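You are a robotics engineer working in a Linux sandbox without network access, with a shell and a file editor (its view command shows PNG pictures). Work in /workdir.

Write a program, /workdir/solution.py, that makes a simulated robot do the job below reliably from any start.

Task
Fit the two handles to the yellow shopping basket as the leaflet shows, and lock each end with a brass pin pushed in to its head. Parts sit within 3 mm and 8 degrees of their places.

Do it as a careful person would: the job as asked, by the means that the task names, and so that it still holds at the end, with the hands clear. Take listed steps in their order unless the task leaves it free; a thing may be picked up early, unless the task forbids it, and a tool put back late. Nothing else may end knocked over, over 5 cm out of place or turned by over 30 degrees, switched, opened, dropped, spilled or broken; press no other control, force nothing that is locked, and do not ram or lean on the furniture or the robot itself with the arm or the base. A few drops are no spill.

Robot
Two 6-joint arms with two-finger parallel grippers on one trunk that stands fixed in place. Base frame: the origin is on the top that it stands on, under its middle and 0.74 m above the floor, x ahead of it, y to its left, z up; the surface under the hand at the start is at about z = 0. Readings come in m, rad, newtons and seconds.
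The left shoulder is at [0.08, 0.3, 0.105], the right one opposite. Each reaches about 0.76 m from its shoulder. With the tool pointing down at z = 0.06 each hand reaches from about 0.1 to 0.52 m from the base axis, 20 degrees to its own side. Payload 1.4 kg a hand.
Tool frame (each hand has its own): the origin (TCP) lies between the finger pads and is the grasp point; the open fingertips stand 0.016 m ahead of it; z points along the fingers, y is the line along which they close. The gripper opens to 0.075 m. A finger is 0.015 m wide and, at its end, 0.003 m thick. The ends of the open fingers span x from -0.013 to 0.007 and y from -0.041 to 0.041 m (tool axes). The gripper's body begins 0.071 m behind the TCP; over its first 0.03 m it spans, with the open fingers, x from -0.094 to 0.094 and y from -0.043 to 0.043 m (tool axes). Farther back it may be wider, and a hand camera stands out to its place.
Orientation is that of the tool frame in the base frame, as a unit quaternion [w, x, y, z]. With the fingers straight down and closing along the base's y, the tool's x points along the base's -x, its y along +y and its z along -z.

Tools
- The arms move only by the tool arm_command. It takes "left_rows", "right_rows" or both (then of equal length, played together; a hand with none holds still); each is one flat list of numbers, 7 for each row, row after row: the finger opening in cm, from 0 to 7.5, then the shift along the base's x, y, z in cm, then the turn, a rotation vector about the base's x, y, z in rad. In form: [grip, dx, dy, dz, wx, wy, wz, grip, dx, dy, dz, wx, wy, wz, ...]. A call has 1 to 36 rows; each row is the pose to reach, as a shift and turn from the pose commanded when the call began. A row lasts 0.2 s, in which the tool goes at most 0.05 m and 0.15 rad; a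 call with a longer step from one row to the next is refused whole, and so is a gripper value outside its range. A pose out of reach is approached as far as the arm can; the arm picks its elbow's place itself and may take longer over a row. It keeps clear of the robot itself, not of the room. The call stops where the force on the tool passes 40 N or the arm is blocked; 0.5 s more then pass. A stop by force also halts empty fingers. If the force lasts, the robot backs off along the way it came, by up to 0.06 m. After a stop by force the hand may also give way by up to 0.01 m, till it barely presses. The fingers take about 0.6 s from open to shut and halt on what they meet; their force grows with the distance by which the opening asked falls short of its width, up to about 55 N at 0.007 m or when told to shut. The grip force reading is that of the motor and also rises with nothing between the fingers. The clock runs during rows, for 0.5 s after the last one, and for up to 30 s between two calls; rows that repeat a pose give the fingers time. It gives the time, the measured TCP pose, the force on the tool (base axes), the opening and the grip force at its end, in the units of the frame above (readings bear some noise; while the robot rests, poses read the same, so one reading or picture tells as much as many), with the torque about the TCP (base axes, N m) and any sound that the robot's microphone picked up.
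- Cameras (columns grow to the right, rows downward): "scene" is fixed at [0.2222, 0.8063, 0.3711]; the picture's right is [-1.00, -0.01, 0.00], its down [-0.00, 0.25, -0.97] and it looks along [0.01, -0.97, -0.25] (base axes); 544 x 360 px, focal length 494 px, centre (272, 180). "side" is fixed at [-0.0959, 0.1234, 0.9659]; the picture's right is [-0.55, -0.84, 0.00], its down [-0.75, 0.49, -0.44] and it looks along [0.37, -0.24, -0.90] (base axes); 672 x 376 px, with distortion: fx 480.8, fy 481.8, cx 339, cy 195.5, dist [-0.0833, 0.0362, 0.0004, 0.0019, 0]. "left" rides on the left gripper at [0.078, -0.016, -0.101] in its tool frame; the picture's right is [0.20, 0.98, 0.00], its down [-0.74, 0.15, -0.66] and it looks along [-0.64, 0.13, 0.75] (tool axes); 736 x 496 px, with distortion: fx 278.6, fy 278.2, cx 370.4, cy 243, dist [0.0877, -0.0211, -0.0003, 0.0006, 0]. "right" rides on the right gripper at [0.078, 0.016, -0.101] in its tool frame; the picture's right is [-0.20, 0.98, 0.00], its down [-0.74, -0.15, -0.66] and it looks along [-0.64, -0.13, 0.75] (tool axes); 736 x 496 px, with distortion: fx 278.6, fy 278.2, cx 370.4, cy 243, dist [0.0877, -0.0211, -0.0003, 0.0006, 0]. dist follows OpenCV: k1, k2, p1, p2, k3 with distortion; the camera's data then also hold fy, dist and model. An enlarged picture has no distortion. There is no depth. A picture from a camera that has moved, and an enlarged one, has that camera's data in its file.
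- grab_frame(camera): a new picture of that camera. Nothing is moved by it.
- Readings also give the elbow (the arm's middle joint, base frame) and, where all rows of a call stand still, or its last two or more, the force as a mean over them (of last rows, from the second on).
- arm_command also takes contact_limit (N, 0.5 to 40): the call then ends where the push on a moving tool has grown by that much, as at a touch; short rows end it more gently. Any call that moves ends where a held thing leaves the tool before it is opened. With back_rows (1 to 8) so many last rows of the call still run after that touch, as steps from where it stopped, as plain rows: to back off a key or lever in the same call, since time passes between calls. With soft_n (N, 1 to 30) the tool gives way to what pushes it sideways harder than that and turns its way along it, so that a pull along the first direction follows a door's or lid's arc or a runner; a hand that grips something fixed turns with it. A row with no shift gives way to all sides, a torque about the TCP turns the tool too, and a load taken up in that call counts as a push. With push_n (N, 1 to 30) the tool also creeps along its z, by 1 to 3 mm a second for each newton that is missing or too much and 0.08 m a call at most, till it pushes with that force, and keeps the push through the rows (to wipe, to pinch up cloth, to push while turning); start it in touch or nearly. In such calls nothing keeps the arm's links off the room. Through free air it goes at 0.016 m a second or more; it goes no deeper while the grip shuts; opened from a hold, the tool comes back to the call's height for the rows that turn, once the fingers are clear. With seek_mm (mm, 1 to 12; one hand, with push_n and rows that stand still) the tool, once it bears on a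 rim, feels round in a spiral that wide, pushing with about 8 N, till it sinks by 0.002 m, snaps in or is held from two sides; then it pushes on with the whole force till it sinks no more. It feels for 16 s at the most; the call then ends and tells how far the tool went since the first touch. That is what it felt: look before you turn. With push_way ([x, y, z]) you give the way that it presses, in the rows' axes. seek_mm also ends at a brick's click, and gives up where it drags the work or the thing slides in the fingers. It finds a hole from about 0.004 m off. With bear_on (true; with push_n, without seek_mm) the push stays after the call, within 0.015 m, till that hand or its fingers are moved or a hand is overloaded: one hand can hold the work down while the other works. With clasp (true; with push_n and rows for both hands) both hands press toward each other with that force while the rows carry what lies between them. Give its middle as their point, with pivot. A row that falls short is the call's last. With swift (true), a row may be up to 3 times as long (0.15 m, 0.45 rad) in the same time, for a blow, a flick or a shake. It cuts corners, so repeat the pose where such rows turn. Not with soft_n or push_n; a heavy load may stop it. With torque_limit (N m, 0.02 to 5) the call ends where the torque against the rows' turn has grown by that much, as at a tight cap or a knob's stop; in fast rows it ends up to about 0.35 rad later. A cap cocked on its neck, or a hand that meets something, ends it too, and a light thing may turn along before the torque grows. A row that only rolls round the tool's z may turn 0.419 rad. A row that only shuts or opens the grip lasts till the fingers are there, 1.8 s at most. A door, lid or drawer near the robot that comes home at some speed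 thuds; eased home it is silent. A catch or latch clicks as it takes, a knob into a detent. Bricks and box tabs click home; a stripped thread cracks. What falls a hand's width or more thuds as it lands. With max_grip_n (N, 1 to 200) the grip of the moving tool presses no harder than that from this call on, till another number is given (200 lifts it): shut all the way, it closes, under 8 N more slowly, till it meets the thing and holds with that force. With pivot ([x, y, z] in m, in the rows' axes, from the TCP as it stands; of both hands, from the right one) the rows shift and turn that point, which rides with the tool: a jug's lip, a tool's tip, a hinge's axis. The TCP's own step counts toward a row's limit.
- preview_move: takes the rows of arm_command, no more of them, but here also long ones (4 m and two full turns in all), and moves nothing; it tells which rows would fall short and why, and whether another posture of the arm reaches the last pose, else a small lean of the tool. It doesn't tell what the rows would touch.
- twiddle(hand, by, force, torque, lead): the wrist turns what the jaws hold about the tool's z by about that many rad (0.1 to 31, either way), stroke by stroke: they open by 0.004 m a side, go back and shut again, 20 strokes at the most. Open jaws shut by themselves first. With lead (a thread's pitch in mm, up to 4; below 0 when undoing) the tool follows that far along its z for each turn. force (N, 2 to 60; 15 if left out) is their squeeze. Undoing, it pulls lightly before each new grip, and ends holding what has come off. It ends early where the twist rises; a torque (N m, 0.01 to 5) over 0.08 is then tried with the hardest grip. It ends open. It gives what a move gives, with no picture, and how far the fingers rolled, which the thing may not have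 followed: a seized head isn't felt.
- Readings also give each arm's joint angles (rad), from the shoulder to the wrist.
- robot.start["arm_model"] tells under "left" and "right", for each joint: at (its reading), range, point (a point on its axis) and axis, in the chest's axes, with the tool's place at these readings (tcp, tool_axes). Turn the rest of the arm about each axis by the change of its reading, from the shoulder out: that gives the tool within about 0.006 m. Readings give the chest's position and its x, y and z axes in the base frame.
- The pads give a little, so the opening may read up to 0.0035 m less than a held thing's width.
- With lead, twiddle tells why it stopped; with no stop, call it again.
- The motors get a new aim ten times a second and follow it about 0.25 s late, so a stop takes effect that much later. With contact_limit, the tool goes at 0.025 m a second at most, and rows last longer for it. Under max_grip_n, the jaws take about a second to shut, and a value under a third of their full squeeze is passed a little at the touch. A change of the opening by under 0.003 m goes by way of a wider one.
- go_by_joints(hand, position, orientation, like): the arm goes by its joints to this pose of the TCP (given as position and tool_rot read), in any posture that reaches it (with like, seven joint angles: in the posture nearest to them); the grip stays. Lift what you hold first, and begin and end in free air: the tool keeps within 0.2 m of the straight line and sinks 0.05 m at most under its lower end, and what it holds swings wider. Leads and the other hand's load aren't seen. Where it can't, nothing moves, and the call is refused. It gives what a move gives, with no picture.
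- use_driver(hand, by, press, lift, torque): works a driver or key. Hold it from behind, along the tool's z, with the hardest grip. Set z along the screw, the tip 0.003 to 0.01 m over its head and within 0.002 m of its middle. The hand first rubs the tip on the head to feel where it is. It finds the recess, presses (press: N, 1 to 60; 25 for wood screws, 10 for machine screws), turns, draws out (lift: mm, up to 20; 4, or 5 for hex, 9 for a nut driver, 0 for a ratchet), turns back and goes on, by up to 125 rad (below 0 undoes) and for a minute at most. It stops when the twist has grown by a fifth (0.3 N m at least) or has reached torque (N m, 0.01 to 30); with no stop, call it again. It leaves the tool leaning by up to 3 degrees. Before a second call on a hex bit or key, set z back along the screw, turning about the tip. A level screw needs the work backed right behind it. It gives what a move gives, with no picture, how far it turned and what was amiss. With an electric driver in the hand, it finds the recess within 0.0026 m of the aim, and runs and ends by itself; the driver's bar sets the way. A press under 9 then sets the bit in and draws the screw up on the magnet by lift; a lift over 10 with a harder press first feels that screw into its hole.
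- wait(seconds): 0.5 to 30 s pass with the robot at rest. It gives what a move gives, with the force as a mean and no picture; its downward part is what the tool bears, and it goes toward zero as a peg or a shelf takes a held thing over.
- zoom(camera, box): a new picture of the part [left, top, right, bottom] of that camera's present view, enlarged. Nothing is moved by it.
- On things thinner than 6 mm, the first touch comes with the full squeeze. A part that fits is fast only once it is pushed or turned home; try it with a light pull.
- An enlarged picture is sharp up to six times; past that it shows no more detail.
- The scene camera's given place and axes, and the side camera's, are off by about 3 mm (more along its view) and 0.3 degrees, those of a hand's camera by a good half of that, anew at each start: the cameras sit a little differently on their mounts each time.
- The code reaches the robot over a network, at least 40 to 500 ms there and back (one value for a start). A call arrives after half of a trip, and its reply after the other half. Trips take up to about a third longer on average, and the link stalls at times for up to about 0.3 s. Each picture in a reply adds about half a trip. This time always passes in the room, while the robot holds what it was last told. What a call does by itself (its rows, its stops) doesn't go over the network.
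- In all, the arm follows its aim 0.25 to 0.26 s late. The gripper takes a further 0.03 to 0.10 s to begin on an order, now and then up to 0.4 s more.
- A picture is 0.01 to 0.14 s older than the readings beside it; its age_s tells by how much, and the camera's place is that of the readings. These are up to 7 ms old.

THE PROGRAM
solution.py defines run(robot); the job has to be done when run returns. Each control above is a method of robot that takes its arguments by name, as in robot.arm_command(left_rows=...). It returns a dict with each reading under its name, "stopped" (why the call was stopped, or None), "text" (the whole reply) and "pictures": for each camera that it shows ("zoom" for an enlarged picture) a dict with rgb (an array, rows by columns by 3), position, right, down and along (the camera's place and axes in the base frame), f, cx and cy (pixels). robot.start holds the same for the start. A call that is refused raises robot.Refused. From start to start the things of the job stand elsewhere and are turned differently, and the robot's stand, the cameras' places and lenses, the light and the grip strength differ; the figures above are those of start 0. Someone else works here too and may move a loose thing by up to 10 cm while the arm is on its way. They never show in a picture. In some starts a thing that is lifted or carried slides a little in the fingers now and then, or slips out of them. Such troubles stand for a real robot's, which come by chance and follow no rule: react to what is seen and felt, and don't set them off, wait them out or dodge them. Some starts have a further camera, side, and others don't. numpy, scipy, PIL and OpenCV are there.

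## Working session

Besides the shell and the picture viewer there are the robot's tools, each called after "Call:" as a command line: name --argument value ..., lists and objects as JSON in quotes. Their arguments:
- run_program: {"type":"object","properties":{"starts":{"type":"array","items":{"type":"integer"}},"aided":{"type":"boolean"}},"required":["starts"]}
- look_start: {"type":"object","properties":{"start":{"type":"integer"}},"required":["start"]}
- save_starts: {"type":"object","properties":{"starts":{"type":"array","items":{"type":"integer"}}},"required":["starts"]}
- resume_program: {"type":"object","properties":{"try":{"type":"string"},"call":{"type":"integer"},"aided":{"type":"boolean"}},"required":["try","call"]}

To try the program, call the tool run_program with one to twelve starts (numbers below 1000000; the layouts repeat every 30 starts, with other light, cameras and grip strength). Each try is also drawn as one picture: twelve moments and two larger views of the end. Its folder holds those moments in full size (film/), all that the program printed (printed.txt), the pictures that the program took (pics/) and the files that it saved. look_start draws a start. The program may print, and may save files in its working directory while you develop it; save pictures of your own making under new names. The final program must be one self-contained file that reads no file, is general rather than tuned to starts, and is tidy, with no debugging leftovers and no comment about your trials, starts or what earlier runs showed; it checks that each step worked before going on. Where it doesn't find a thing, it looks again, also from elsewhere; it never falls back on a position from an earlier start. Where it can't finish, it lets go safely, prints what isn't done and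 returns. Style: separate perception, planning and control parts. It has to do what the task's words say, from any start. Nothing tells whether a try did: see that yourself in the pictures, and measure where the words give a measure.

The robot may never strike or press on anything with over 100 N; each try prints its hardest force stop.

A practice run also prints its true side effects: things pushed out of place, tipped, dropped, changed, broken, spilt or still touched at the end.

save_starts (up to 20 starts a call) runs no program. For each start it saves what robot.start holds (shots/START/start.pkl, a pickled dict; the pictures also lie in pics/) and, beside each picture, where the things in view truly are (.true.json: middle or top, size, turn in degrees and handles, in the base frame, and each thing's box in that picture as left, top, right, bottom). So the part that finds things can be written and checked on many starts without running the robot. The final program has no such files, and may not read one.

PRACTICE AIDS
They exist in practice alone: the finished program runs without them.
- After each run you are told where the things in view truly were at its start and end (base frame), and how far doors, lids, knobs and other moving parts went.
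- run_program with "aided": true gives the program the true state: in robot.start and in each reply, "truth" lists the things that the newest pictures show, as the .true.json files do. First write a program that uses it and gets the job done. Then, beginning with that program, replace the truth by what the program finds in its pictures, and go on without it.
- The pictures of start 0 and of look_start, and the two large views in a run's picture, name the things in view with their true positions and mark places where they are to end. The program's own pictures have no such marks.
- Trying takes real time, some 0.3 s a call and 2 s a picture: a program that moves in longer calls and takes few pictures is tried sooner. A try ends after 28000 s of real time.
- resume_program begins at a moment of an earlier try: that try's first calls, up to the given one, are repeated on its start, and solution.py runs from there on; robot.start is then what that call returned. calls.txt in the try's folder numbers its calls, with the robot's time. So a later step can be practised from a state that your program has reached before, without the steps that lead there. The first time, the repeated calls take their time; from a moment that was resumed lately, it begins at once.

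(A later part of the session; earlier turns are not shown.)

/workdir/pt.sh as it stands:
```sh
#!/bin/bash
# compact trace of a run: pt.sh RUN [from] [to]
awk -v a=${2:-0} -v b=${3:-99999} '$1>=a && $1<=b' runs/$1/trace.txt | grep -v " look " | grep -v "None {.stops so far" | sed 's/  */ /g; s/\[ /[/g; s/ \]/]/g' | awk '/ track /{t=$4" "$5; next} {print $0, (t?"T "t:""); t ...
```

View /workdir/tmp/ends.png

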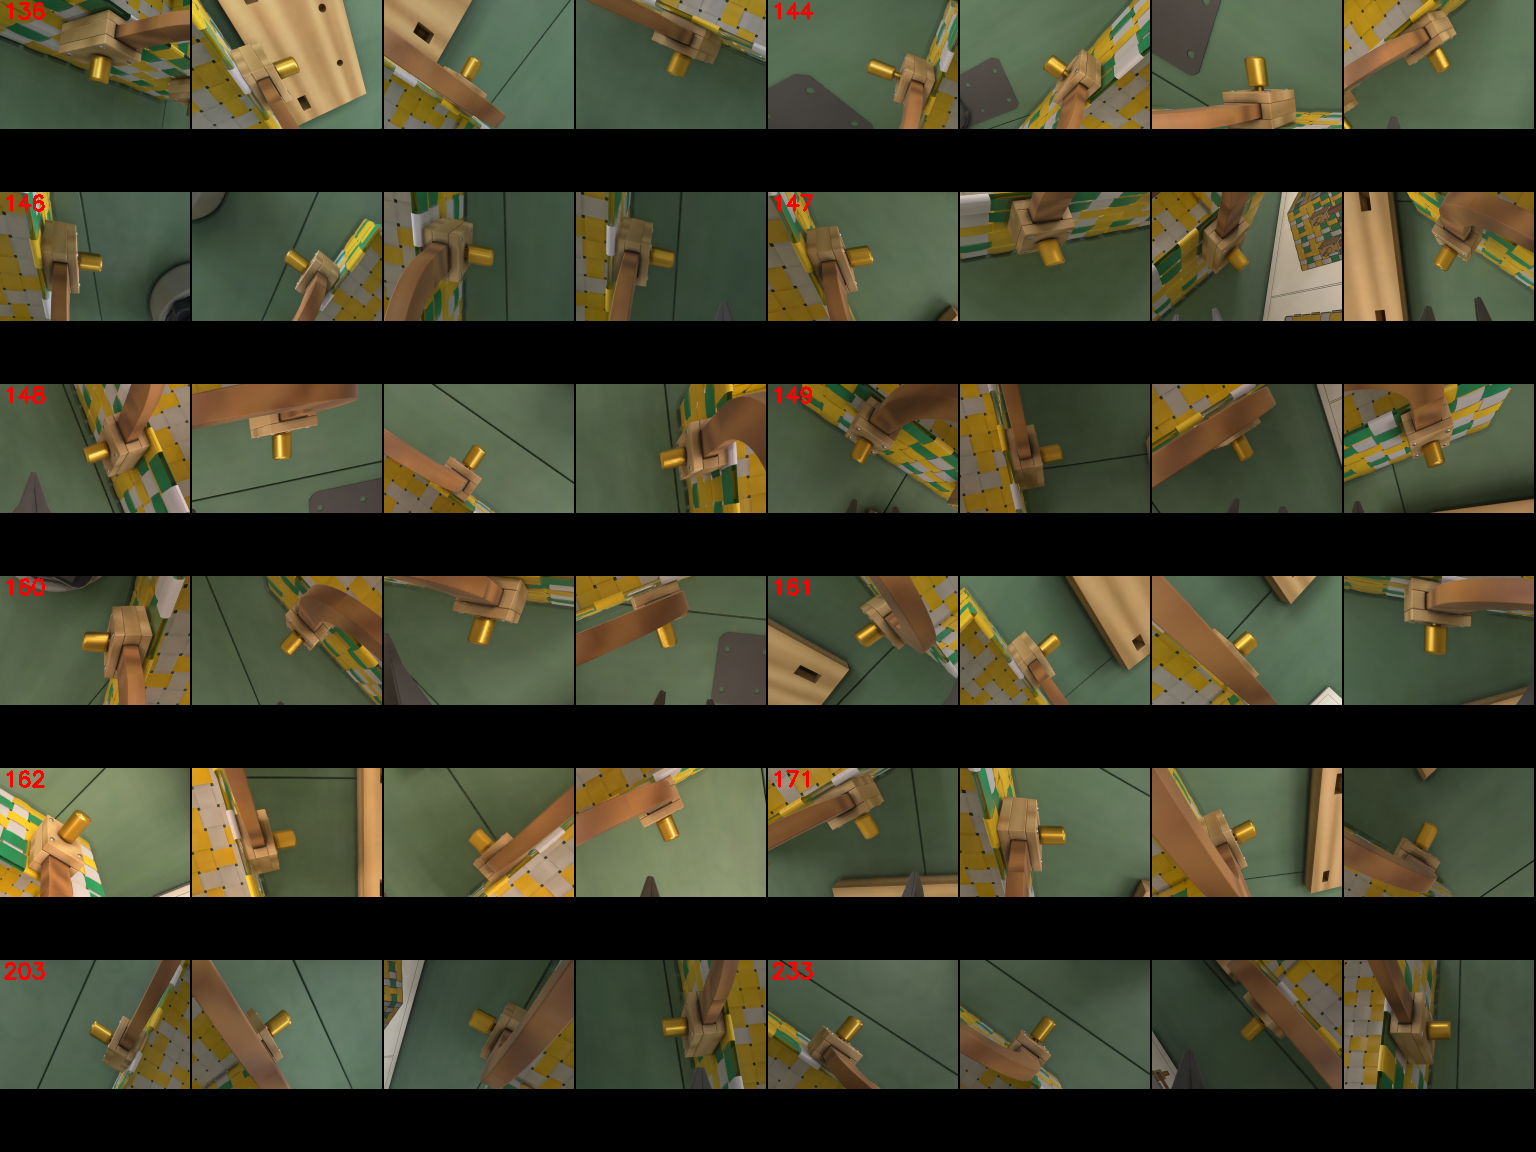

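```bash
cd /workdir && W=150 ./pt.sh 038_start144 395 566 | head -260
```

```text
397 advance 12.5 [-17. 1.7 0.7 0.3 0.6 -0.7] gave 4.2 [1.3 1.5 0.8] [((-49, -89, 89), 93), ((50, -89, 89), 93), ((-50, 105, 86), 90)] 
400 advance 12.5 [-17.1 4.9 -0.5 0.3 0.3 -1.7] gave 5.7 [1.7 1.4 0.7] [((-51, -88, 89), 93), ((50, -89, 89), 93), ((-47, 105, 84), 91)] 
403 advance 12.6 [-17.1 3.2 1.3 0. 0.5 -1.2] gave 3.9 [0.5 1. -0.1] [((-51, -89, 89), 93), ((50, -88, 89), 93), ((-49, 105, 86), 90)] 
406 advance 12.6 [-15.7 0.2 -1.5 -0.5 0.4 -0.3] gave 1.7 [0.1 1.2 -0.4] [((-50, -89, 89), 93), ((50, -88, 89), 93), ((-52, 103, 85), 100)] 
409 advance 11.2 [-13.3 0.9 -0.4 -0.4 0.4 -0.7] gave 2.4 [2.1 0. 0.3] [((-50, -88, 89), 93), ((50, -89, 89), 93), ((-50, 103, 86), 101)] 
412 advance 8.8 [-11.6 1.2 -1.4 -0.1 -0.2 -0.6] gave 1.9 [-0.1 0.3 -1.4] [((-49, -89, 89), 94), ((50, -89, 89), 94), ((-50, 101, 88), 101)] 
415 advance 7.1 [-10. 1.3 -0.9 -0.2 -0.3 -0.9] gave 4.0 [3.1 0.8 0.7] [((-48, -90, 88), 94), ((52, -88, 88), 94), ((-50, 98, 90), 100)] 
418 advance 5.5 [-9.8 1.1 -0.6 0.2 -0. -0.6] gave 4.2 [2.1 0.4 -0.3] [((-50, -90, 88), 94), ((50, -89, 88), 95), ((-50, 98, 91), 99)] 
421 advance 5.3 [-9.6 1.5 -1. 0.3 -0. -1.1] gave 4.2 [2.3 1. -0.3] [((-51, -88, 88), 95), ((49, -89, 88), 95), ((-50, 98, 92), 99)] 
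424 advance 5.1 [-9.5 1.2 -0.4 0.3 -0.1 -0.9] gave 5.6 [1.3 1.4 -0.6] [((-49, -89, 88), 95), ((50, -89, 88), 95), ((-51, 98, 92), 99)] 
427 advance 5.0 [-9.3 0.6 0.3 0.1 0.5 -0.4] gave 4.3 [2.1 2. 0.5] [((-51, -89, 88), 95), ((49, -89, 88), 95), ((-51, 98, 92), 97)] 
430 advance 4.8 [-8.9 1.6 -0.8 0. 0.7 -1.] gave 5.0 [1.2 1. -0.2] [((-50, -89, 88), 95), ((49, -89, 88), 95), ((-49, 98, 93), 97)] 
433 advance 4.4 [-8.8 0.9 0. 0. -0.1 -0.7] gave 3.0 [1.3 0.9 -0.4] [((-49, -89, 88), 95), ((51, -90, 88), 95), ((-50, 97, 94), 96)] 
438 head 1.00 51 [-10.2 -0.6 -3.6 -0.1 -11.1 1.5] eye [-0.0222 -0.0201 0.1521] [((-50, -88, 89), 93), ((50, -89, 89), 93), ((-50, 98, 87), 101)] 
438 STEP -1.0 room 0.012 [-3.8 0. 10.6 180. -0. 0.] penalty 0.0 0.007 
442 line up [-2.1 -0.4 -3.] [((-50, -88, 89), 93), ((50, -89, 89), 93), ((-50, 98, 87), 101)] 
445 line up [1.2 -1.2 -0.8] [((-50, -88, 89), 93), ((50, -89, 89), 93), ((-50, 98, 87), 101)] 
447 line up [1.2 -0.8 -0.2] [((-50, -88, 89), 93), ((50, -89, 89), 93), ((-50, 98, 87), 101)] 
451 advance 5.7 [-9.5 -2.2 -0.8 0.1 0.5 0.4] gave 2.4 [-0.6 -1.2 0.2] [((-50, -88, 89), 93), ((50, -89, 89), 93), ((-49, 99, 87), 101)] 
454 advance 5.0 [-9.6 -2.3 -1.5 0.5 0.1 0.4] gave 5.0 [0.5 1.7 -0.3] [((-50, -90, 89), 93), ((51, -88, 89), 93), ((-51, 97, 87), 101)] 
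457 advance 5.1 [-9.6 -2.3 -0.8 0.6 -0.2 0.5] gave 3.7 [0.8 1.7 -0.1] [((-50, -90, 89), 94), ((51, -88, 89), 94), ((-51, 98, 88), 101)] 
460 advance 5.1 [-9.6 -2.4 -0.3 0.6 -0.3 0.7] gave 4.5 [0.4 0.9 -0.3] [((-51, -89, 88), 94), ((50, -89, 89), 94), ((-51, 98, 89), 101)] 
463 advance 5.1 [-9.5 -2.4 -1.7 0.1 -0.1 0.7] gave 4.5 [0.3 1.4 0.3] [((-52, -89, 88), 94), ((49, -90, 88), 94), ((-50, 98, 90), 100)] 
466 advance 5.0 [-9.5 -2.5 -1. 0.2 -0.3 0.7] gave 5.8 [1.3 1.7 -0.3] [((-51, -89, 88), 94), ((49, -90, 88), 94), ((-48, 98, 90), 100)] 
471 head 1.00 53 [-9.9 0.2 -3.6 0.9 -11.3 1.6] eye [0.0024 -0.0119 0.1999] [((-52, -89, 89), 93), ((49, -90, 89), 93), ((-49, 99, 87), 101)] 
471 STEP 1.0 room 0.012 [-3.8 0. 10.6 180. -0. 0.] penalty 0.0 0.007 
474 no basket 0.00 0 
476 line up [0.1 2.2 -2.8] [((-52, -89, 89), 93), ((49, -90, 89), 93), ((-49, 99, 87), 101)] 
480 line up [1.1 1.1 0.8] [((-52, -89, 89), 93), ((49, -90, 89), 93), ((-49, 99, 87), 101)] 
484 line up [1.4 -0.3 0.5] [((-52, -89, 89), 93), ((49, -90, 89), 93), ((-49, 99, 87), 101)] 
488 advance 5.4 [-8.6 0.5 -1.7 -0.4 -0. -0.6] gave 2.1 [0.2 -0.3 -0.8] [((-51, -89, 89), 93), ((49, -89, 89), 93), ((-49, 99, 87), 101)] 
491 advance 4.1 [-8.3 0.7 -1.4 -0.6 -0.4 -1.] gave 4.0 [0.8 -1.5 0.1] [((-50, -90, 88), 94), ((51, -89, 88), 94), ((-50, 97, 89), 101)] 
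494 advance 3.8 [-8.2 0.7 -1.5 -0.2 -0.6 -0.5] gave 5.7 [0.7 -0.4 -0.6] [((-51, -90, 88), 95), ((50, -89, 88), 95), ((-50, 97, 92), 100)] 
497 advance 3.7 [-8.4 0.7 -1.2 -0.1 -0.8 -0.9] gave 4.4 [0.9 -1.3 -0.7] [((-50, -90, 88), 95), ((51, -90, 88), 95), ((-50, 96, 92), 100)] 
500 advance 3.9 [-8.2 0.7 -0.4 0.1 0.1 -0.7] gave 4.6 [-0.4 0.5 -0.4] [((-50, -89, 88), 95), ((50, -89, 88), 95), ((-49, 97, 92), 99)] 
503 advance 3.7 [-7.9 1. -1.8 -0.6 0.1 -1.7] gave 3.7 [1. 1.9 -1.5] [((-50, -90, 88), 95), ((51, -90, 88), 95), ((-50, 96, 93), 98)] 
506 advance 3.4 [-7.8 0.9 -0.9 -0.4 0.3 -1.3] gave 2.9 [1.5 1.5 -0.1] [((-50, -90, 88), 95), ((50, -90, 88), 95), ((-50, 96, 94), 98)] 
511 head 1.00 53 [-9.6 1.1 -3. 0.1 -9.9 -1.5] eye [0.0123 -0.0555 0.1913] [((-50, -89, 89), 93), ((51, -88, 89), 93), ((-50, 98, 87), 100)] 
511 STEP 1.0 room 0.012 [-7.1 0. 11.3 179. -0. 18.8] penalty 0.0006 0.007 
513 no basket 0.00 0 
515 line up [-2.1 0.8 -2.7] [((-50, -89, 89), 93), ((51, -88, 89), 93), ((-50, 98, 87), 100)] 
519 line up [0.9 -0. 1.1] [((-50, -89, 89), 93), ((51, -88, 89), 93), ((-50, 98, 87), 100)] 
521 line up [0.9 0. 0.4] [((-50, -89, 89), 93), ((51, -88, 89), 93), ((-50, 98, 87), 100)] 
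525 advance 5.1 [-8.1 0.6 -1.2 -0.8 0.3 0.4] gave 1.6 [0.4 0.4 -0.2] [((-50, -89, 88), 94), ((50, -89, 88), 94), ((-50, 97, 89), 100)] 
528 advance 3.6 [-7.8 1.3 -0.7 -0.7 0.2 -1.2] gave 3.0 [2. 0.7 -0.6] [((-51, -88, 88), 94), ((49, -89, 88), 94), ((-49, 97, 91), 99)] 
531 advance 3.3 [-7.7 1.3 -1.1 -0.2 0.5 -1.3] gave 3.3 [0.9 1.9 -0.1] [((-50, -89, 88), 95), ((50, -90, 88), 95), ((-49, 97, 91), 98)] 
534 advance 3.2 [-7.6 1.2 -1. -1.1 0.3 -2.2] gave 3.8 [2.2 1.9 -0.6] [((-51, -90, 88), 94), ((49, -90, 88), 94), ((-49, 96, 91), 98)] 
537 advance 3.1 [-6.4 0.8 -0.4 -0.3 0.9 -1.2] gave 1.5 [1.4 2.9 0.5] [((-50, -89, 88), 94), ((50, -89, 88), 94), ((-49, 96, 90), 98)] 
540 advance 1.9 [-1.6 0.2 0.1 1.1 0.3 -0.] gave -1.1 [0.9 0.5 -0.4] [((-50, -88, 89), 94), ((50, -88, 89), 94), ((-49, 91, 90), 97)] 
542 advance -1.0 [-1.3 0.4 0.9 0.5 0.2 -0.4] gave 1.5 [0.2 5.5 -1.6] [((-51, -89, 88), 94), ((48, -90, 88), 94), ((-49, 90, 91), 97)] 
547 head 0.98 50 [-3.1 1.5 -1.1 0.3 -6. -5.4] eye [-0.0028 -0.0805 0.1595] [((-51, -88, 89), 93), ((49, -88, 89), 93), ((-49, 92, 88), 96)] 
547 STEP 1.0 room 0.0135 [-15.1 0. 12.3 179.3 -0. 15.7] penalty 0.0 0.007 
549 no basket 0.00 0 
551 line up [-3.1 0. -0.4] [((-51, -88, 89), 93), ((49, -88, 89), 93), ((-49, 92, 88), 96)] 
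557 advance 0.6 [-2.4 0.6 -0.9 -0.1 0.6 -0.4] gave 0.6 [1.2 0.6 -0.6] [((-50, -88, 89), 93), ((50, -87, 89), 93), ((-50, 89, 89), 93)] 
559 advance -0.1 [-2. 2.2 -0.4 0. 0.6 -0.9] gave 1.0 [1.1 -1.9 0.7] [((-50, -90, 89), 93), ((50, -89, 89), 93), ((-50, 88, 89), 91)] 
561 advance -0.5 [-2. 1.2 -0.3 -0.2 0.3 -0.2] gave 1.0 [2.4 -0.1 1.3] [((-50, -89, 89), 93), ((51, -89, 89), 93), ((-50, 87, 89), 90)] 
563 advance -0.5 [-1.3 5.5 -0.4 -0.2 0. -2.1] gave 3.0 [2. -1.6 0.2] [((-50, -88, 89), 93), ((49, -88, 89), 93), ((-50, 89, 89), 93)] 
```

```bash
cd /workdir && cat src/80_steps.py src/90_job.py
```

```text
# =============================================================================
# Control: taking things and putting them down
# =============================================================================

def shut_on(arm, grip, anyhow=False):
    """Shuts the fingers and checks by their opening that they hold the thing as planned, or else a pin anyhow."""
    arm.grip(0)
    trace('gap', arm.gap, 'of', grip.width)
    least, most = (0, max(grip.width + 2 * MM, 0.019)) if anyhow else (grip.width - 4 * MM, grip.width + 2 * MM)
    if arm.is_empty() or not least < arm.gap < most:
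        arm.grip(grip.opening)
        raise Stuck("the fingers did not get a proper hold")


def lift_out(station, arm, thing, held, shift):
    """Takes over what the fingers have shut on, and lifts it."""
    arm.held, arm.way_out = held, shift
    station.scene = station.scene.without(thing)
    arm.withdraw()


def let_go(arm, opening, way_out):
    arm.held, arm.way_out = None, way_out
    arm.grip(opening)
    arm.withdraw()


def set_down(station, arm, tool):
    """Lowers the tool to that pose until what it holds is borne, and lets go."""
    station.move_to(arm, shifted(tool, 0.04 * EZ))
    arm.way_out = 0.04 * EZ
    arm.line(shifted(tool, 0.024 * EZ))
    arm.settle(shifted(tool, 0.024 * EZ))
    arm.creep(shifted(tool, -3 * MM * EZ), -EZ, np.zeros(3), step=6 * MM)
    let_go(arm, arm.gap + 0.012, arm.held.retreat)


def review_grip(station, picture, plan, pin):
    """Notes where the picture shows the pin and any holder beside it, and checks that the plan still suits them."""
    def room():
        return station.planner().lenient(GUIDED).pick_rooms(plan.side, plan.thing, [plan.grip])[0]

    if length((pin - plan.thing)[:2, 3]) > 0.012 or length(rotvec(inverse(pin) @ plan.thing)) > 0.2:
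        plan.thing[:] = at_rest(pin)
        raise Replan("a pin lies elsewhere")
    for holder in station.scene.holders:
        if holder_box(holder).distance(carry(pin, PIN_BALLS[:, :3])).min() < 0.025 and not hangs(pin):
            planned = room()
            plan.thing[:] = at_rest(pin)
            station.sight_holder(picture, holder)
            trace('room', planned, room())
            if room() < min(GUIDED, planned - MM):
                raise Replan("a pin lies too close to a holder for this grip")


def close_in_on_pin(station, arm, plan):
    """Goes down by sight to just above the pin. Gives its pose, and the line of sight along which that was last seen."""
    pin, sight = plan.thing, -EZ
    for height in (LOOK_HEIGHT, 7 * MM):
        picture = station.picture(arm)
        fit = station.sight_pin(arm, picture, pin)
        if fit is None and not station.scene.hides(picture.eye, pin):
            raise Stuck("a pin is no longer where it was")
        if fit is not None and is_pin(fit):
            pin, sight = squared(fit.frame), fit.frame[:3, 3] - picture.eye
            review_grip(station, picture, plan, pin)
        arm.way_out = (ABOVE_PIN - height) * pin[:3, :3] @ plan.grip.up
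        arm.reach_in(pin @ plan.grip.over(height), within=MM, tries=2)
    return pin, sight


def straddle_pin(arm, grip, seen, sight):
    """Sets the fingertips on the table astride a lying pin. Gives its pose, and how far the tool lags behind its orders.

    The touch tells the table's height, and so how far along the line of sight the pin lies.
    """
    pin = seen
    for tries_left in (2, 1, 0):
        lag = arm.touch_down(pin @ grip.open)
        rise = np.clip(arm.lowest() + HEAD_RADIUS - seen[2, 3], -4 * MM, 4 * MM)
        pin = shifted(seen, sight * rise / sight[2])
        miss = (arm.tool - pin @ grip.open)[:3, 3]
        trace('down', 'rise %.1f lag %.1f' % (rise * 1e3, lag * 1e3), (miss @ pin[:3, :3] * 1e3).round(1), arm.force)
        if (length(miss[:2]) < 2.2 * MM and miss[2] < 3 * MM) or not tries_left:
            return pin, lag
        arm.line(shifted(arm.tool, (lag + 4 * MM) * EZ))
        arm.settle(pin @ grip.over(4 * MM), within=MM, tries=2)


def take_pin(station, plan, anyhow=False):
    """Picks the pin up. Gives the arm."""
    arm, grip, lag = station.bring_out(plan.side), plan.grip, 0.0
    arm.opening = grip.opening
    station.move_to(arm, plan.thing @ grip.over(ABOVE_PIN))
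    pin, sight = close_in_on_pin(station, arm, plan)
    if hangs(pin):
        arm.settle(pin @ grip.open, within=MM, tries=2)
    else:
        pin, lag = straddle_pin(arm, grip, pin, sight)
    shut_on(arm, grip, anyhow)
    offset = (inverse(pin @ grip.open) @ arm.tool)[:3, 3] * (1, 0, 1)
    held = Held(inverse(grip.shut @ pose(offset)), PIN_BALLS, arm.tool, 0.04 * EZ)
    lift_out(station, arm, plan.thing, held, ABOVE_PIN * pin[:3, :3] @ grip.up + lag * EZ)
    return arm


def shift_pin(station, plan):
    arm = take_pin(station, plan, anyhow=True)
    set_down(station, arm, plan.goal @ plan.grip.laid @ inverse(arm.held.frame @ plan.grip.shut))
    station.scene.pins.append(plan.goal)
    fit = station.sight_pin(arm, station.picture(arm), plan.goal)
    if fit is not None and is_pin(fit):
        plan.goal[:] = at_rest(fit.frame)


def slide_basket(station, plan):
    arm, grip = station.bring_out(plan.side), plan.grip
    arm.opening = grip.opening
    station.move_to(arm, plan.thing @ grip.clear)
    basket = station.look_at_basket(arm)[1]
    if length(basket[:3, 3] - plan.thing[:3, 3]) > 0.01:
        raise Replan("the basket stands elsewhere")
    arm.way_out = -grip.stroke * arm.tool[:3, 2]
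    arm.reach_in(basket @ grip.open, within=MM)
    shut_on(arm, grip)
    held = inverse(plan.thing) @ arm.tool
    arm.follow(between(plan.thing, plan.goal, int(length(six(inverse(plan.thing) @ plan.goal) * (1, 1, 1, 0.15, 0.15, 0.15)) / 0.005) + 2)[1:] @ held)
    station.scene.basket = plan.goal
    let_go(arm, grip.opening, -grip.stroke * arm.tool[:3, 2])
    station.look_at_basket(arm, touched=True)
    trace('slid', inverse(plan.goal) @ station.scene.basket)


# =============================================================================
# Control: handles
# =============================================================================

def take_handle(station, plan):
    arm, grip = station.bring_out(plan.side), plan.grip
    arm.opening = grip.opening
    station.move_to(arm, plan.thing @ grip.clear)
    handle = station.sight_handle(arm, station.look(arm)[0], plan.thing)
    if handle is None:
        raise Stuck("a handle is no longer where it was")
    arm.way_out = -grip.stroke * arm.tool[:3, 2]
    arm.reach_in(handle @ grip.open)
    shut_on(arm, grip)
    lift_out(station, arm, plan.thing, Held(inverse(grip.shut), HANDLE_BALLS, arm.tool, arm.way_out), HANDLE_LIFT * EZ)
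    return arm


def guide_handle(station, arm, place, touched=False):
    """Looks at the held handle with the other hand. Gives its seat, and how far each leg's end is from its own."""
    watcher = station.other(arm)
    picture, basket = station.look_at_basket(watcher, touched)
    handle = station.sight_handle(watcher, picture, arm.tool @ arm.held.frame, in_fingers(arm.held.frame))
    if handle is None:
        raise Stuck("the handle does not show in the fingers")
    arm.held.frame = inverse(arm.tool) @ handle
    misses = carry(inverse(basket @ place) @ handle, LEG_ENDS) - LEG_ENDS
    trace('guide', (misses * 1e3).round(1).ravel(), arm.force, truths('basket handle'))
    return basket @ place, misses


def sink_handle(station, arm, place, goal, height):
    """Lowers the held handle to that height over its seat. Gives the seat anew, and how high the higher leg still is."""
    arm.creep(shifted(goal, height * EZ) @ inverse(arm.held.frame), -EZ, arm.held.frame[:3, 3], step=4.5 * MM)
    goal, misses = guide_handle(station, arm, place, touched=True)
    return goal, misses[:, 2].max()


def enter_sockets(station, arm, place):
    """Lines the legs up over their sockets and lowers their ends into them. Tells whether both went in."""
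    for _ in range(5):
        goal, misses = guide_handle(station, arm, place)
        if np.abs(misses[:, :2]).max() < MM and np.abs(misses[:, 2] - HANDLE_HOVER).max() < 2 * MM:
            break
        if np.abs(misses[:, :2]).max() > 0.025:
            raise Stuck("the basket stands elsewhere")
        tool = shifted(goal, HANDLE_HOVER * EZ) @ inverse(arm.held.frame)
        arm.line(tool, step=0.005)
        arm.settle(tool, point=arm.held.frame[:3, 3])
    arm.way_out = 0.014 * EZ
    if sink_handle(station, arm, place, goal, HANDLE_HOVER - 0.012)[1] < SOCKET_TOP - SEATED_Z - 3.5 * MM:
        return True
    arm.withdraw()
    return False


def start_handle(station, arm, place):
    """Carries the held handle over its sockets, with the other hand's camera on it. Tells whether it then went in."""
    try:
        station.bring_out(arm.side)
        station.move_to(arm, shifted(station.scene.basket @ place, (HANDLE_HOVER + 8 * MM) * EZ) @ inverse(arm.held.frame))
        station.watch_handle([station.other(arm)], shifted(station.scene.basket @ place, HANDLE_HOVER / 2 * EZ))
        return any(enter_sockets(station, arm, place) for _ in range(3))
    except Stuck as trouble:
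        trace('RETRY', trouble)
        if arm.is_empty():
            raise
        arm.withdraw()
        return False


def lower_handle(station, arm, place, face):
    """Lowers the handle in stages, then eases the grip so that it can right itself. Tells whether it is seated then."""
    goal, misses = guide_handle(station, arm, place)
    for height in (0.016, 6 * MM, -2 * MM):
        if height < misses[:, 2].min():
            goal, left = sink_handle(station, arm, place, goal, height)
            if left > height + 5 * MM:
                break
    arm.grip(arm.gap + 6 * MM)
    height = station.height_of_handle(station.other(arm), face)
    trace('eased', height, truths('basket handle'))
    if height is None or height < SEATED_WITHIN:
        return True
    arm.grip(0)
    return False


def seat_handle(station, plan):
    """Takes the handle to its sockets, while the other hand's camera guides it, and lets it go there."""
    place, face = inverse(station.scene.basket) @ plan.goal, face_of(station.scene.basket, plan.goal)
    arm = take_handle(station, plan)
    if not any(start_handle(station, arm, place) for _ in range(3)):
        raise Stuck("a handle does not go into its sockets")
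    try:
        any(lower_handle(station, arm, place, face) for _ in range(3))
    finally:
        station.scene.fitted.append(face)
        let_go(arm, plan.grip.opening, -plan.grip.stroke * arm.tool[:3, 2])


# =============================================================================
# Control: pins
# =============================================================================

def line_up(station, arm, place, thing, out):
    """Brings a frame that rides with the hand's camera onto the hole's axis, that far out of the place in the basket."""
    tip = carry(arm.mount @ thing, PIN_TIP * EX)
    planned = station.scene.basket @ place
    station.look(arm)
    if length((station.scene.basket @ place - planned)[:3, 3]) > 0.015:
        raise Replan("the basket stands elsewhere")
    arm.way_out = -(PIN_STANDOFF - out) * planned[:3, 0]
    arm.line(station.scene.basket @ place @ pose(-(out + 2 * MM) * EX) @ inverse(arm.mount @ thing), step=0.006)
    for _ in range(4):
        before = station.scene.basket @ place
        station.look_at_basket(arm)
        if length((station.scene.basket @ place - before)[:3, 3]) > 8 * MM:
            raise Stuck("the basket moves before the pin has reached it")
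        goal = station.scene.basket @ place @ pose(-out * EX)
        miss = carry(inverse(goal) @ arm.camera @ thing, PIN_TIP * EX) - PIN_TIP * EX
        trace('line up', (miss * 1e3).round(1), inverse(goal) @ arm.camera @ thing, truths('brass pin'))
        if length(miss * (0.2, 0.8, 1)) < 0.9 * MM and not arm.twisted(goal @ inverse(arm.mount @ thing)):
            break
        arm.settle(goal @ inverse(arm.mount @ thing), within=0.7 * MM, tries=3, point=tip)


def advance(station, arm, place, thing, out):
    """Advances a frame that rides with the camera to so far out of the place.

    Gives how far out it is then, and how far the place has given way.
    """
    home = station.scene.basket @ place
    arm.way_out = -(PIN_STANDOFF - out) * home[:3, 0]
    arm.creep(home @ pose(-out * EX) @ inverse(arm.mount @ thing), home[:3, 0], carry(arm.mount @ thing, PIN_TIP * EX))
    station.look_at_basket(arm, touched=True)
    from_home = inverse(station.scene.basket @ place)
    trace('advance', '%.1f' % (out * 1e3), from_home @ arm.camera @ thing, 'gave %.1f' % (-(from_home @ home)[0, 3] * 1e3), arm.force, truths('brass pin'))
    return -(from_home @ arm.camera @ thing)[0, 3], -(from_home @ home)[0, 3]


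def work_in(station, arm, place, pin, out):
    """Advances the held pin into its hole from so far out, and gives how far out it stays.

    At the mouth, a pin in a soft grip that comes too low tilts in, while one that comes too high shoves the basket
    away; so the aim is lowered whenever the basket gives way. Farther in, the aim is varied about the axis.
    """
    lower, varied = iter(MM * np.array([-0.7, -1.2, -1.7, -1.7])), iter(MM * np.array([0.6, 0, -0.6, 1.2, 0.3]))
    lift = -0.2 * MM * (out > PAST_MOUTH)
    for _ in range(14):
        before = out
        out, gave = advance(station, arm, shifted(place, lift * EZ), pin, max(out - 4.5 * MM, -MM))
        if gave > 1.5 * MM and before - out < (2 * MM if out > PAST_MOUTH else MM):
            lift = next(lower if out > PAST_MOUTH else varied, None)
        elif out < PAST_MOUTH < before:
            lift = 0.0
        if out < MM or lift is None or (gave > 1.5 * MM and out < 5 * MM):
            break
    return out


def back_out(station, arm, place, pin, out):
    """Draws the held pin out of the hole's mouth. Gives how far out it is then."""
    for _ in range(5):
        out = advance(station, arm, place, pin, out + 6 * MM)[0]
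        if out > PIN_HOVER - 2 * MM:
            break
    return out


def enter_hole(station, arm, socket):
    """One try at bringing the held pin so deep into its hole that it stays there."""
    def way_in():
        held = inverse(arm.held.frame)
        plan = station.planner().lenient().insertion(arm.side, socket, Grip(held, held, 0, 2 * HEAD_RADIUS))
        if not plan:
            raise Stuck("the pin cannot reach its hole as it is held")
        return inverse(station.scene.basket) @ plan.goal, plan.goal @ pose(-PIN_STANDOFF * EX) @ held

    pin = station.sight_held_pin(arm, joints_for(arm.side, way_in()[1]))
    place, standoff = way_in()
    station.move_to(arm, standoff)
    arm.grip(0, SOFT)
    try:
        line_up(station, arm, place, pin, PIN_HOVER)
    except Replan:
        arm.grip(0)
        return False
    out = work_in(station, arm, place, pin, PIN_HOVER)
    if out < SAFE_IN_HOLE or back_out(station, arm, place, pin, out) < SAFE_IN_HOLE + 2 * MM:
        return True
    arm.withdraw()
    arm.grip(0)
    return False


def insert_pin(station, plan):
    """Takes the pin to its socket and lets it go there."""
    socket = socket_of(station.scene.basket, plan.goal)
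    arm = take_pin(station, plan)
    if not any(enter_hole(station, arm, socket) for _ in range(4)):
        raise Stuck("a pin does not go into its hole")
    station.scene.pinned.append(socket)
    let_go(arm, 0.02, arm.way_out)


def regrip_pin(station, plan, seen):
    """Takes a pin that stands cocked in its hole, at that pose in the basket's frame, by its head and works it in."""
    arm = station.bring_out(plan.side)
    place, pin = inverse(station.scene.basket) @ plan.goal, inverse(plan.grip.shut @ arm.mount)
    out = standing_out(place, seen)
    arm.opening = plan.grip.opening
    station.move_to(arm, plan.goal @ pose(-PIN_STANDOFF * EX) @ plan.grip.shut)
    line_up(station, arm, pose(seen[:3, 3] + out * place[:3, 0], place[:3, :3]), pin, out)
    arm.grip(0, SOFT)
    if not arm.is_empty():
        work_in(station, arm, place, pin, out)
    let_go(arm, 0.02, arm.way_out)


def press_pin(station, plan, seen):
    """Presses a pin, at that pose in the basket's frame, home with shut fingertips, until the basket gives way."""
    arm = station.bring_out(plan.side)
    place, head = inverse(station.scene.basket) @ plan.goal, inverse(plan.grip.shut @ arm.mount)
    out = standing_out(place, seen)
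    arm.opening = 0.0
    station.move_to(arm, plan.goal @ pose(-PIN_STANDOFF * EX) @ plan.grip.shut)
    line_up(station, arm, place, head, out + 7 * MM)
    given = 0.0
    for _ in range(8):
        out, gave = advance(station, arm, place, head, out - 2.5 * MM)
        given = max(0.0, given + gave)
        if given > (2 * MM if out < 2 * MM else 8 * MM):
            break
    arm.withdraw()


def free_hand(station, arm):
    """After a failed step: gets the hand clear, and puts back what it still holds."""
    if arm.is_empty():
        arm.held = None
    if arm.held is None and arm.opening < 0.02:
        arm.grip(0.02)
    arm.withdraw()
    if arm.held is not None:
        set_down(station, arm, arm.held.origin)


# =============================================================================
# The job
# =============================================================================

MOST_STEPS, MOST_TROUBLES = 80, 12


class Job:
    """Does one step after another: first both handles, then the pins of the first handle, then those of the second."""

    def __init__(self, robot):
        self.robot, self.station = robot, Station(robot)
        # What has been seen in its place since the last step was done on it.
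        self.seated, self.home = set(), set()
        self.pressed, self.reviewed = [], False
        self.last, self.looked_again = 1.0, False

    def arms(self):
        """Both arms in turn, each brought out for work; first the one that last had the basket in view."""
        for side in (self.last, -self.last):
            yield self.station.bring_out(side)

    def choose(self, *options):
        """Carries out the first of the options, each a step and a way to plan it, for which there is room.

        A cramped step is taken only after another look at the table has shown no better one.
        """
        cramped, self.looked_again = self.looked_again, False
        for planner, (step, find) in itertools.product(self.station.planner().ever_bolder(cramped), options):
            if plan := find(planner):
                trace('STEP', getattr(step, '__name__', ''), plan.side, 'room', plan.room, plan.grip.shut, 'penalty', plan.grip.penalty, planner.enough)
                return self.carry_out(step, plan)
        raise Stuck("no way to go on was found")

    def carry_out(self, step, plan):
        """Does the step, and notes its grip if it fails."""
        self.last = -plan.side if step is seat_handle else plan.side
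        tool = (plan.goal if plan.thing is None else plan.thing) @ plan.grip.open
        try:
            step(self.station, plan)
        except (Stuck, self.robot.Refused):
            self.station.failed.append((plan.side, tool))
            raise

    def measure(self, sight, place):
        """What the sight of that place gives; if nothing, it is tried from elsewhere."""
        values = (sight(self.arms(), place) for _ in range(3))
        return next((value for value in values if value is not None), None)

    def confirm_handle(self, face):
        height = self.measure(self.station.sight_seat, face)
        trace('seated', height, truths('basket handle'))
        if height is None or height > SEATED_WITHIN:
            self.station.scene.fitted.remove(face)
            raise Stuck("a handle is not in its sockets")
        self.seated.add(face)

    def confirm_pin(self, socket):
        seen = self.measure(self.station.sight_head, socket)
        if seen is None:
            self.station.scene.pinned.remove(socket)
            raise Stuck("a pin is not in its hole")
        out = standing_out(hole(np.eye(4), *socket), seen)
        if out < HOME_WITHIN + 0.4 * MM * min(self.pressed.count(socket), 3):
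            self.home.add(socket)
            return
        options = [(partial(regrip_pin, seen=seen), lambda planner: planner.regrip(socket))] * bool(out > IN_LEG)
        self.pressed.append(socket)
        self.choose(*options, (partial(press_pin, seen=seen), lambda planner: planner.push(socket, self.last)),
                    (slide_basket, lambda planner: planner.make_room(socket)))

    def next_handle(self):
        if not self.station.scene.handles:
            raise Stuck("a handle was not found")
        self.choose((seat_handle, Planner.next_handle), (slide_basket, Planner.make_room))

    def next_pin(self, sockets):
        if not self.station.scene.pins:
            raise Stuck("a pin was not found")
        self.choose((insert_pin, lambda planner: best_of(map(planner.lock, sockets))),
                    *((shift_pin, partial(Planner.stage, socket=socket)) for socket in sockets),
                    (slide_basket, lambda planner: planner.make_room(sockets[0])))

    def step(self):
        """Does the next step. Tells whether there was one."""
        scene = self.station.scene
        empty = [(face, end) for face in scene.fitted for end in (-1, 1) if (face, end) not in scene.pinned]
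        if any(arm.held is not None for arm in self.station.arms.values()):
            raise Stuck("a hand is still loaded")
        if unsure := [face for face in scene.fitted if face not in self.seated]:
            self.confirm_handle(unsure[0])
        elif len(scene.fitted) < 2:
            self.next_handle()
        elif unsure := [socket for socket in scene.pinned if socket not in self.home]:
            self.confirm_pin(unsure[0])
        elif empty:
            self.next_pin([socket for socket in empty if socket[0] == empty[0][0]])
        elif not self.reviewed:
            self.reviewed, self.home = True, {scene.pinned[-1]}
        else:
            return False
        return True

    def clear_hands(self):
        arms = sorted(self.station.arms.values(), key=lambda arm: arm.held is not None)
        for action in (lambda arm: arm.held is None and free_hand(self.station, arm),
                       lambda arm: arm.held is None and self.station.rest(arm),
                       lambda arm: free_hand(self.station, arm), self.station.rest):
            for arm in arms:
                try:
                    action(arm)
                except (Stuck, self.robot.Refused) as trouble:
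                    print(f"While clearing the {arm.name} hand: {trouble}.")

    def work(self):
        troubles, surveyed = 0, False
        for _ in range(MOST_STEPS):
            try:
                if self.station.scene.basket is None:
                    self.station.get_bearings()
                if not surveyed:
                    self.station.survey(thorough=troubles > 0)
                    keep(self.station)
                    surveyed, self.looked_again = True, troubles > 0
                if not self.step():
                    break
            except Replan as change:
                trace('REPLAN', change)
                for arm in self.station.arms.values():
                    arm.withdraw()
            except (Stuck, self.robot.Refused) as trouble:
                print(f"Trouble: {trouble}.", TAP[0].n)
                trace('TROUBLE', trouble)
                troubles, surveyed = troubles + 1, False
                if troubles > MOST_TROUBLES:
                    break
                self.clear_hands()
                self.station.daring = 3 * MM * troubles
        self.clear_hands()

    def report(self):
        handles, pins = 2 - len(self.seated), 4 - len(self.home)
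        print(f"Not done: {handles} of 2 handles and {pins} of 4 pins." if handles or pins else "Both handles are fitted and locked.")


def run(robot):
    job = Job(robot)
    job.work()
    job.report()
```

```bash
cd /workdir && python final.py && wc -l solution.py && rm -rf old/src_i && cp -r src old/src_i && cp solution.py old/final_i.py && grep -nE "trace|truth|TAP|keep\(|open\(|pickle|import " solution.py
```

```text
never read: []
unused local gripper_pieces gap
unused local solve_pose step
unused local fit_outline model
unused local fit_outline reach
unused local poses_about picture
unused local poses_about frame
unused local outline run
unused local outline faces_eye
unused local fit_head picture
unused local fit_head home
unused local fit_head spread
unused local fit_head mouth
unused local in_fingers held
unused local stored holder
unused local find_handle pictures
unused local find_handle arch
unused local __init__ hiding
unused local clutter labels
unused local brass_spots whole
unused local brass_spots ring
unused local fit_lying_pin spread
unused local hull_points blend
unused local basket_boxes frame
unused local basket_boxes x
unused local basket_boxes y
unused local handle_boxes frame
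unused local between spin
unused local besides one
unused local on_basket_except points
unused local hides eyes
unused local hides points
unused local distance points
unused local drawn_back axis
unused local spots space
unused local ways_in socket
unused local push socket
unused local push near
unused local seats face
unused local make_room free
unused local rows origin
unused local __init__ robot
2969 lines; longest 150
2968 solution.py
3:import copy
4:import itertools
5:from dataclasses import dataclass, field, replace
6:from functools import partial
8:import cv2
9:import numpy as np
10:from scipy.spatial.transform import Rotation
```

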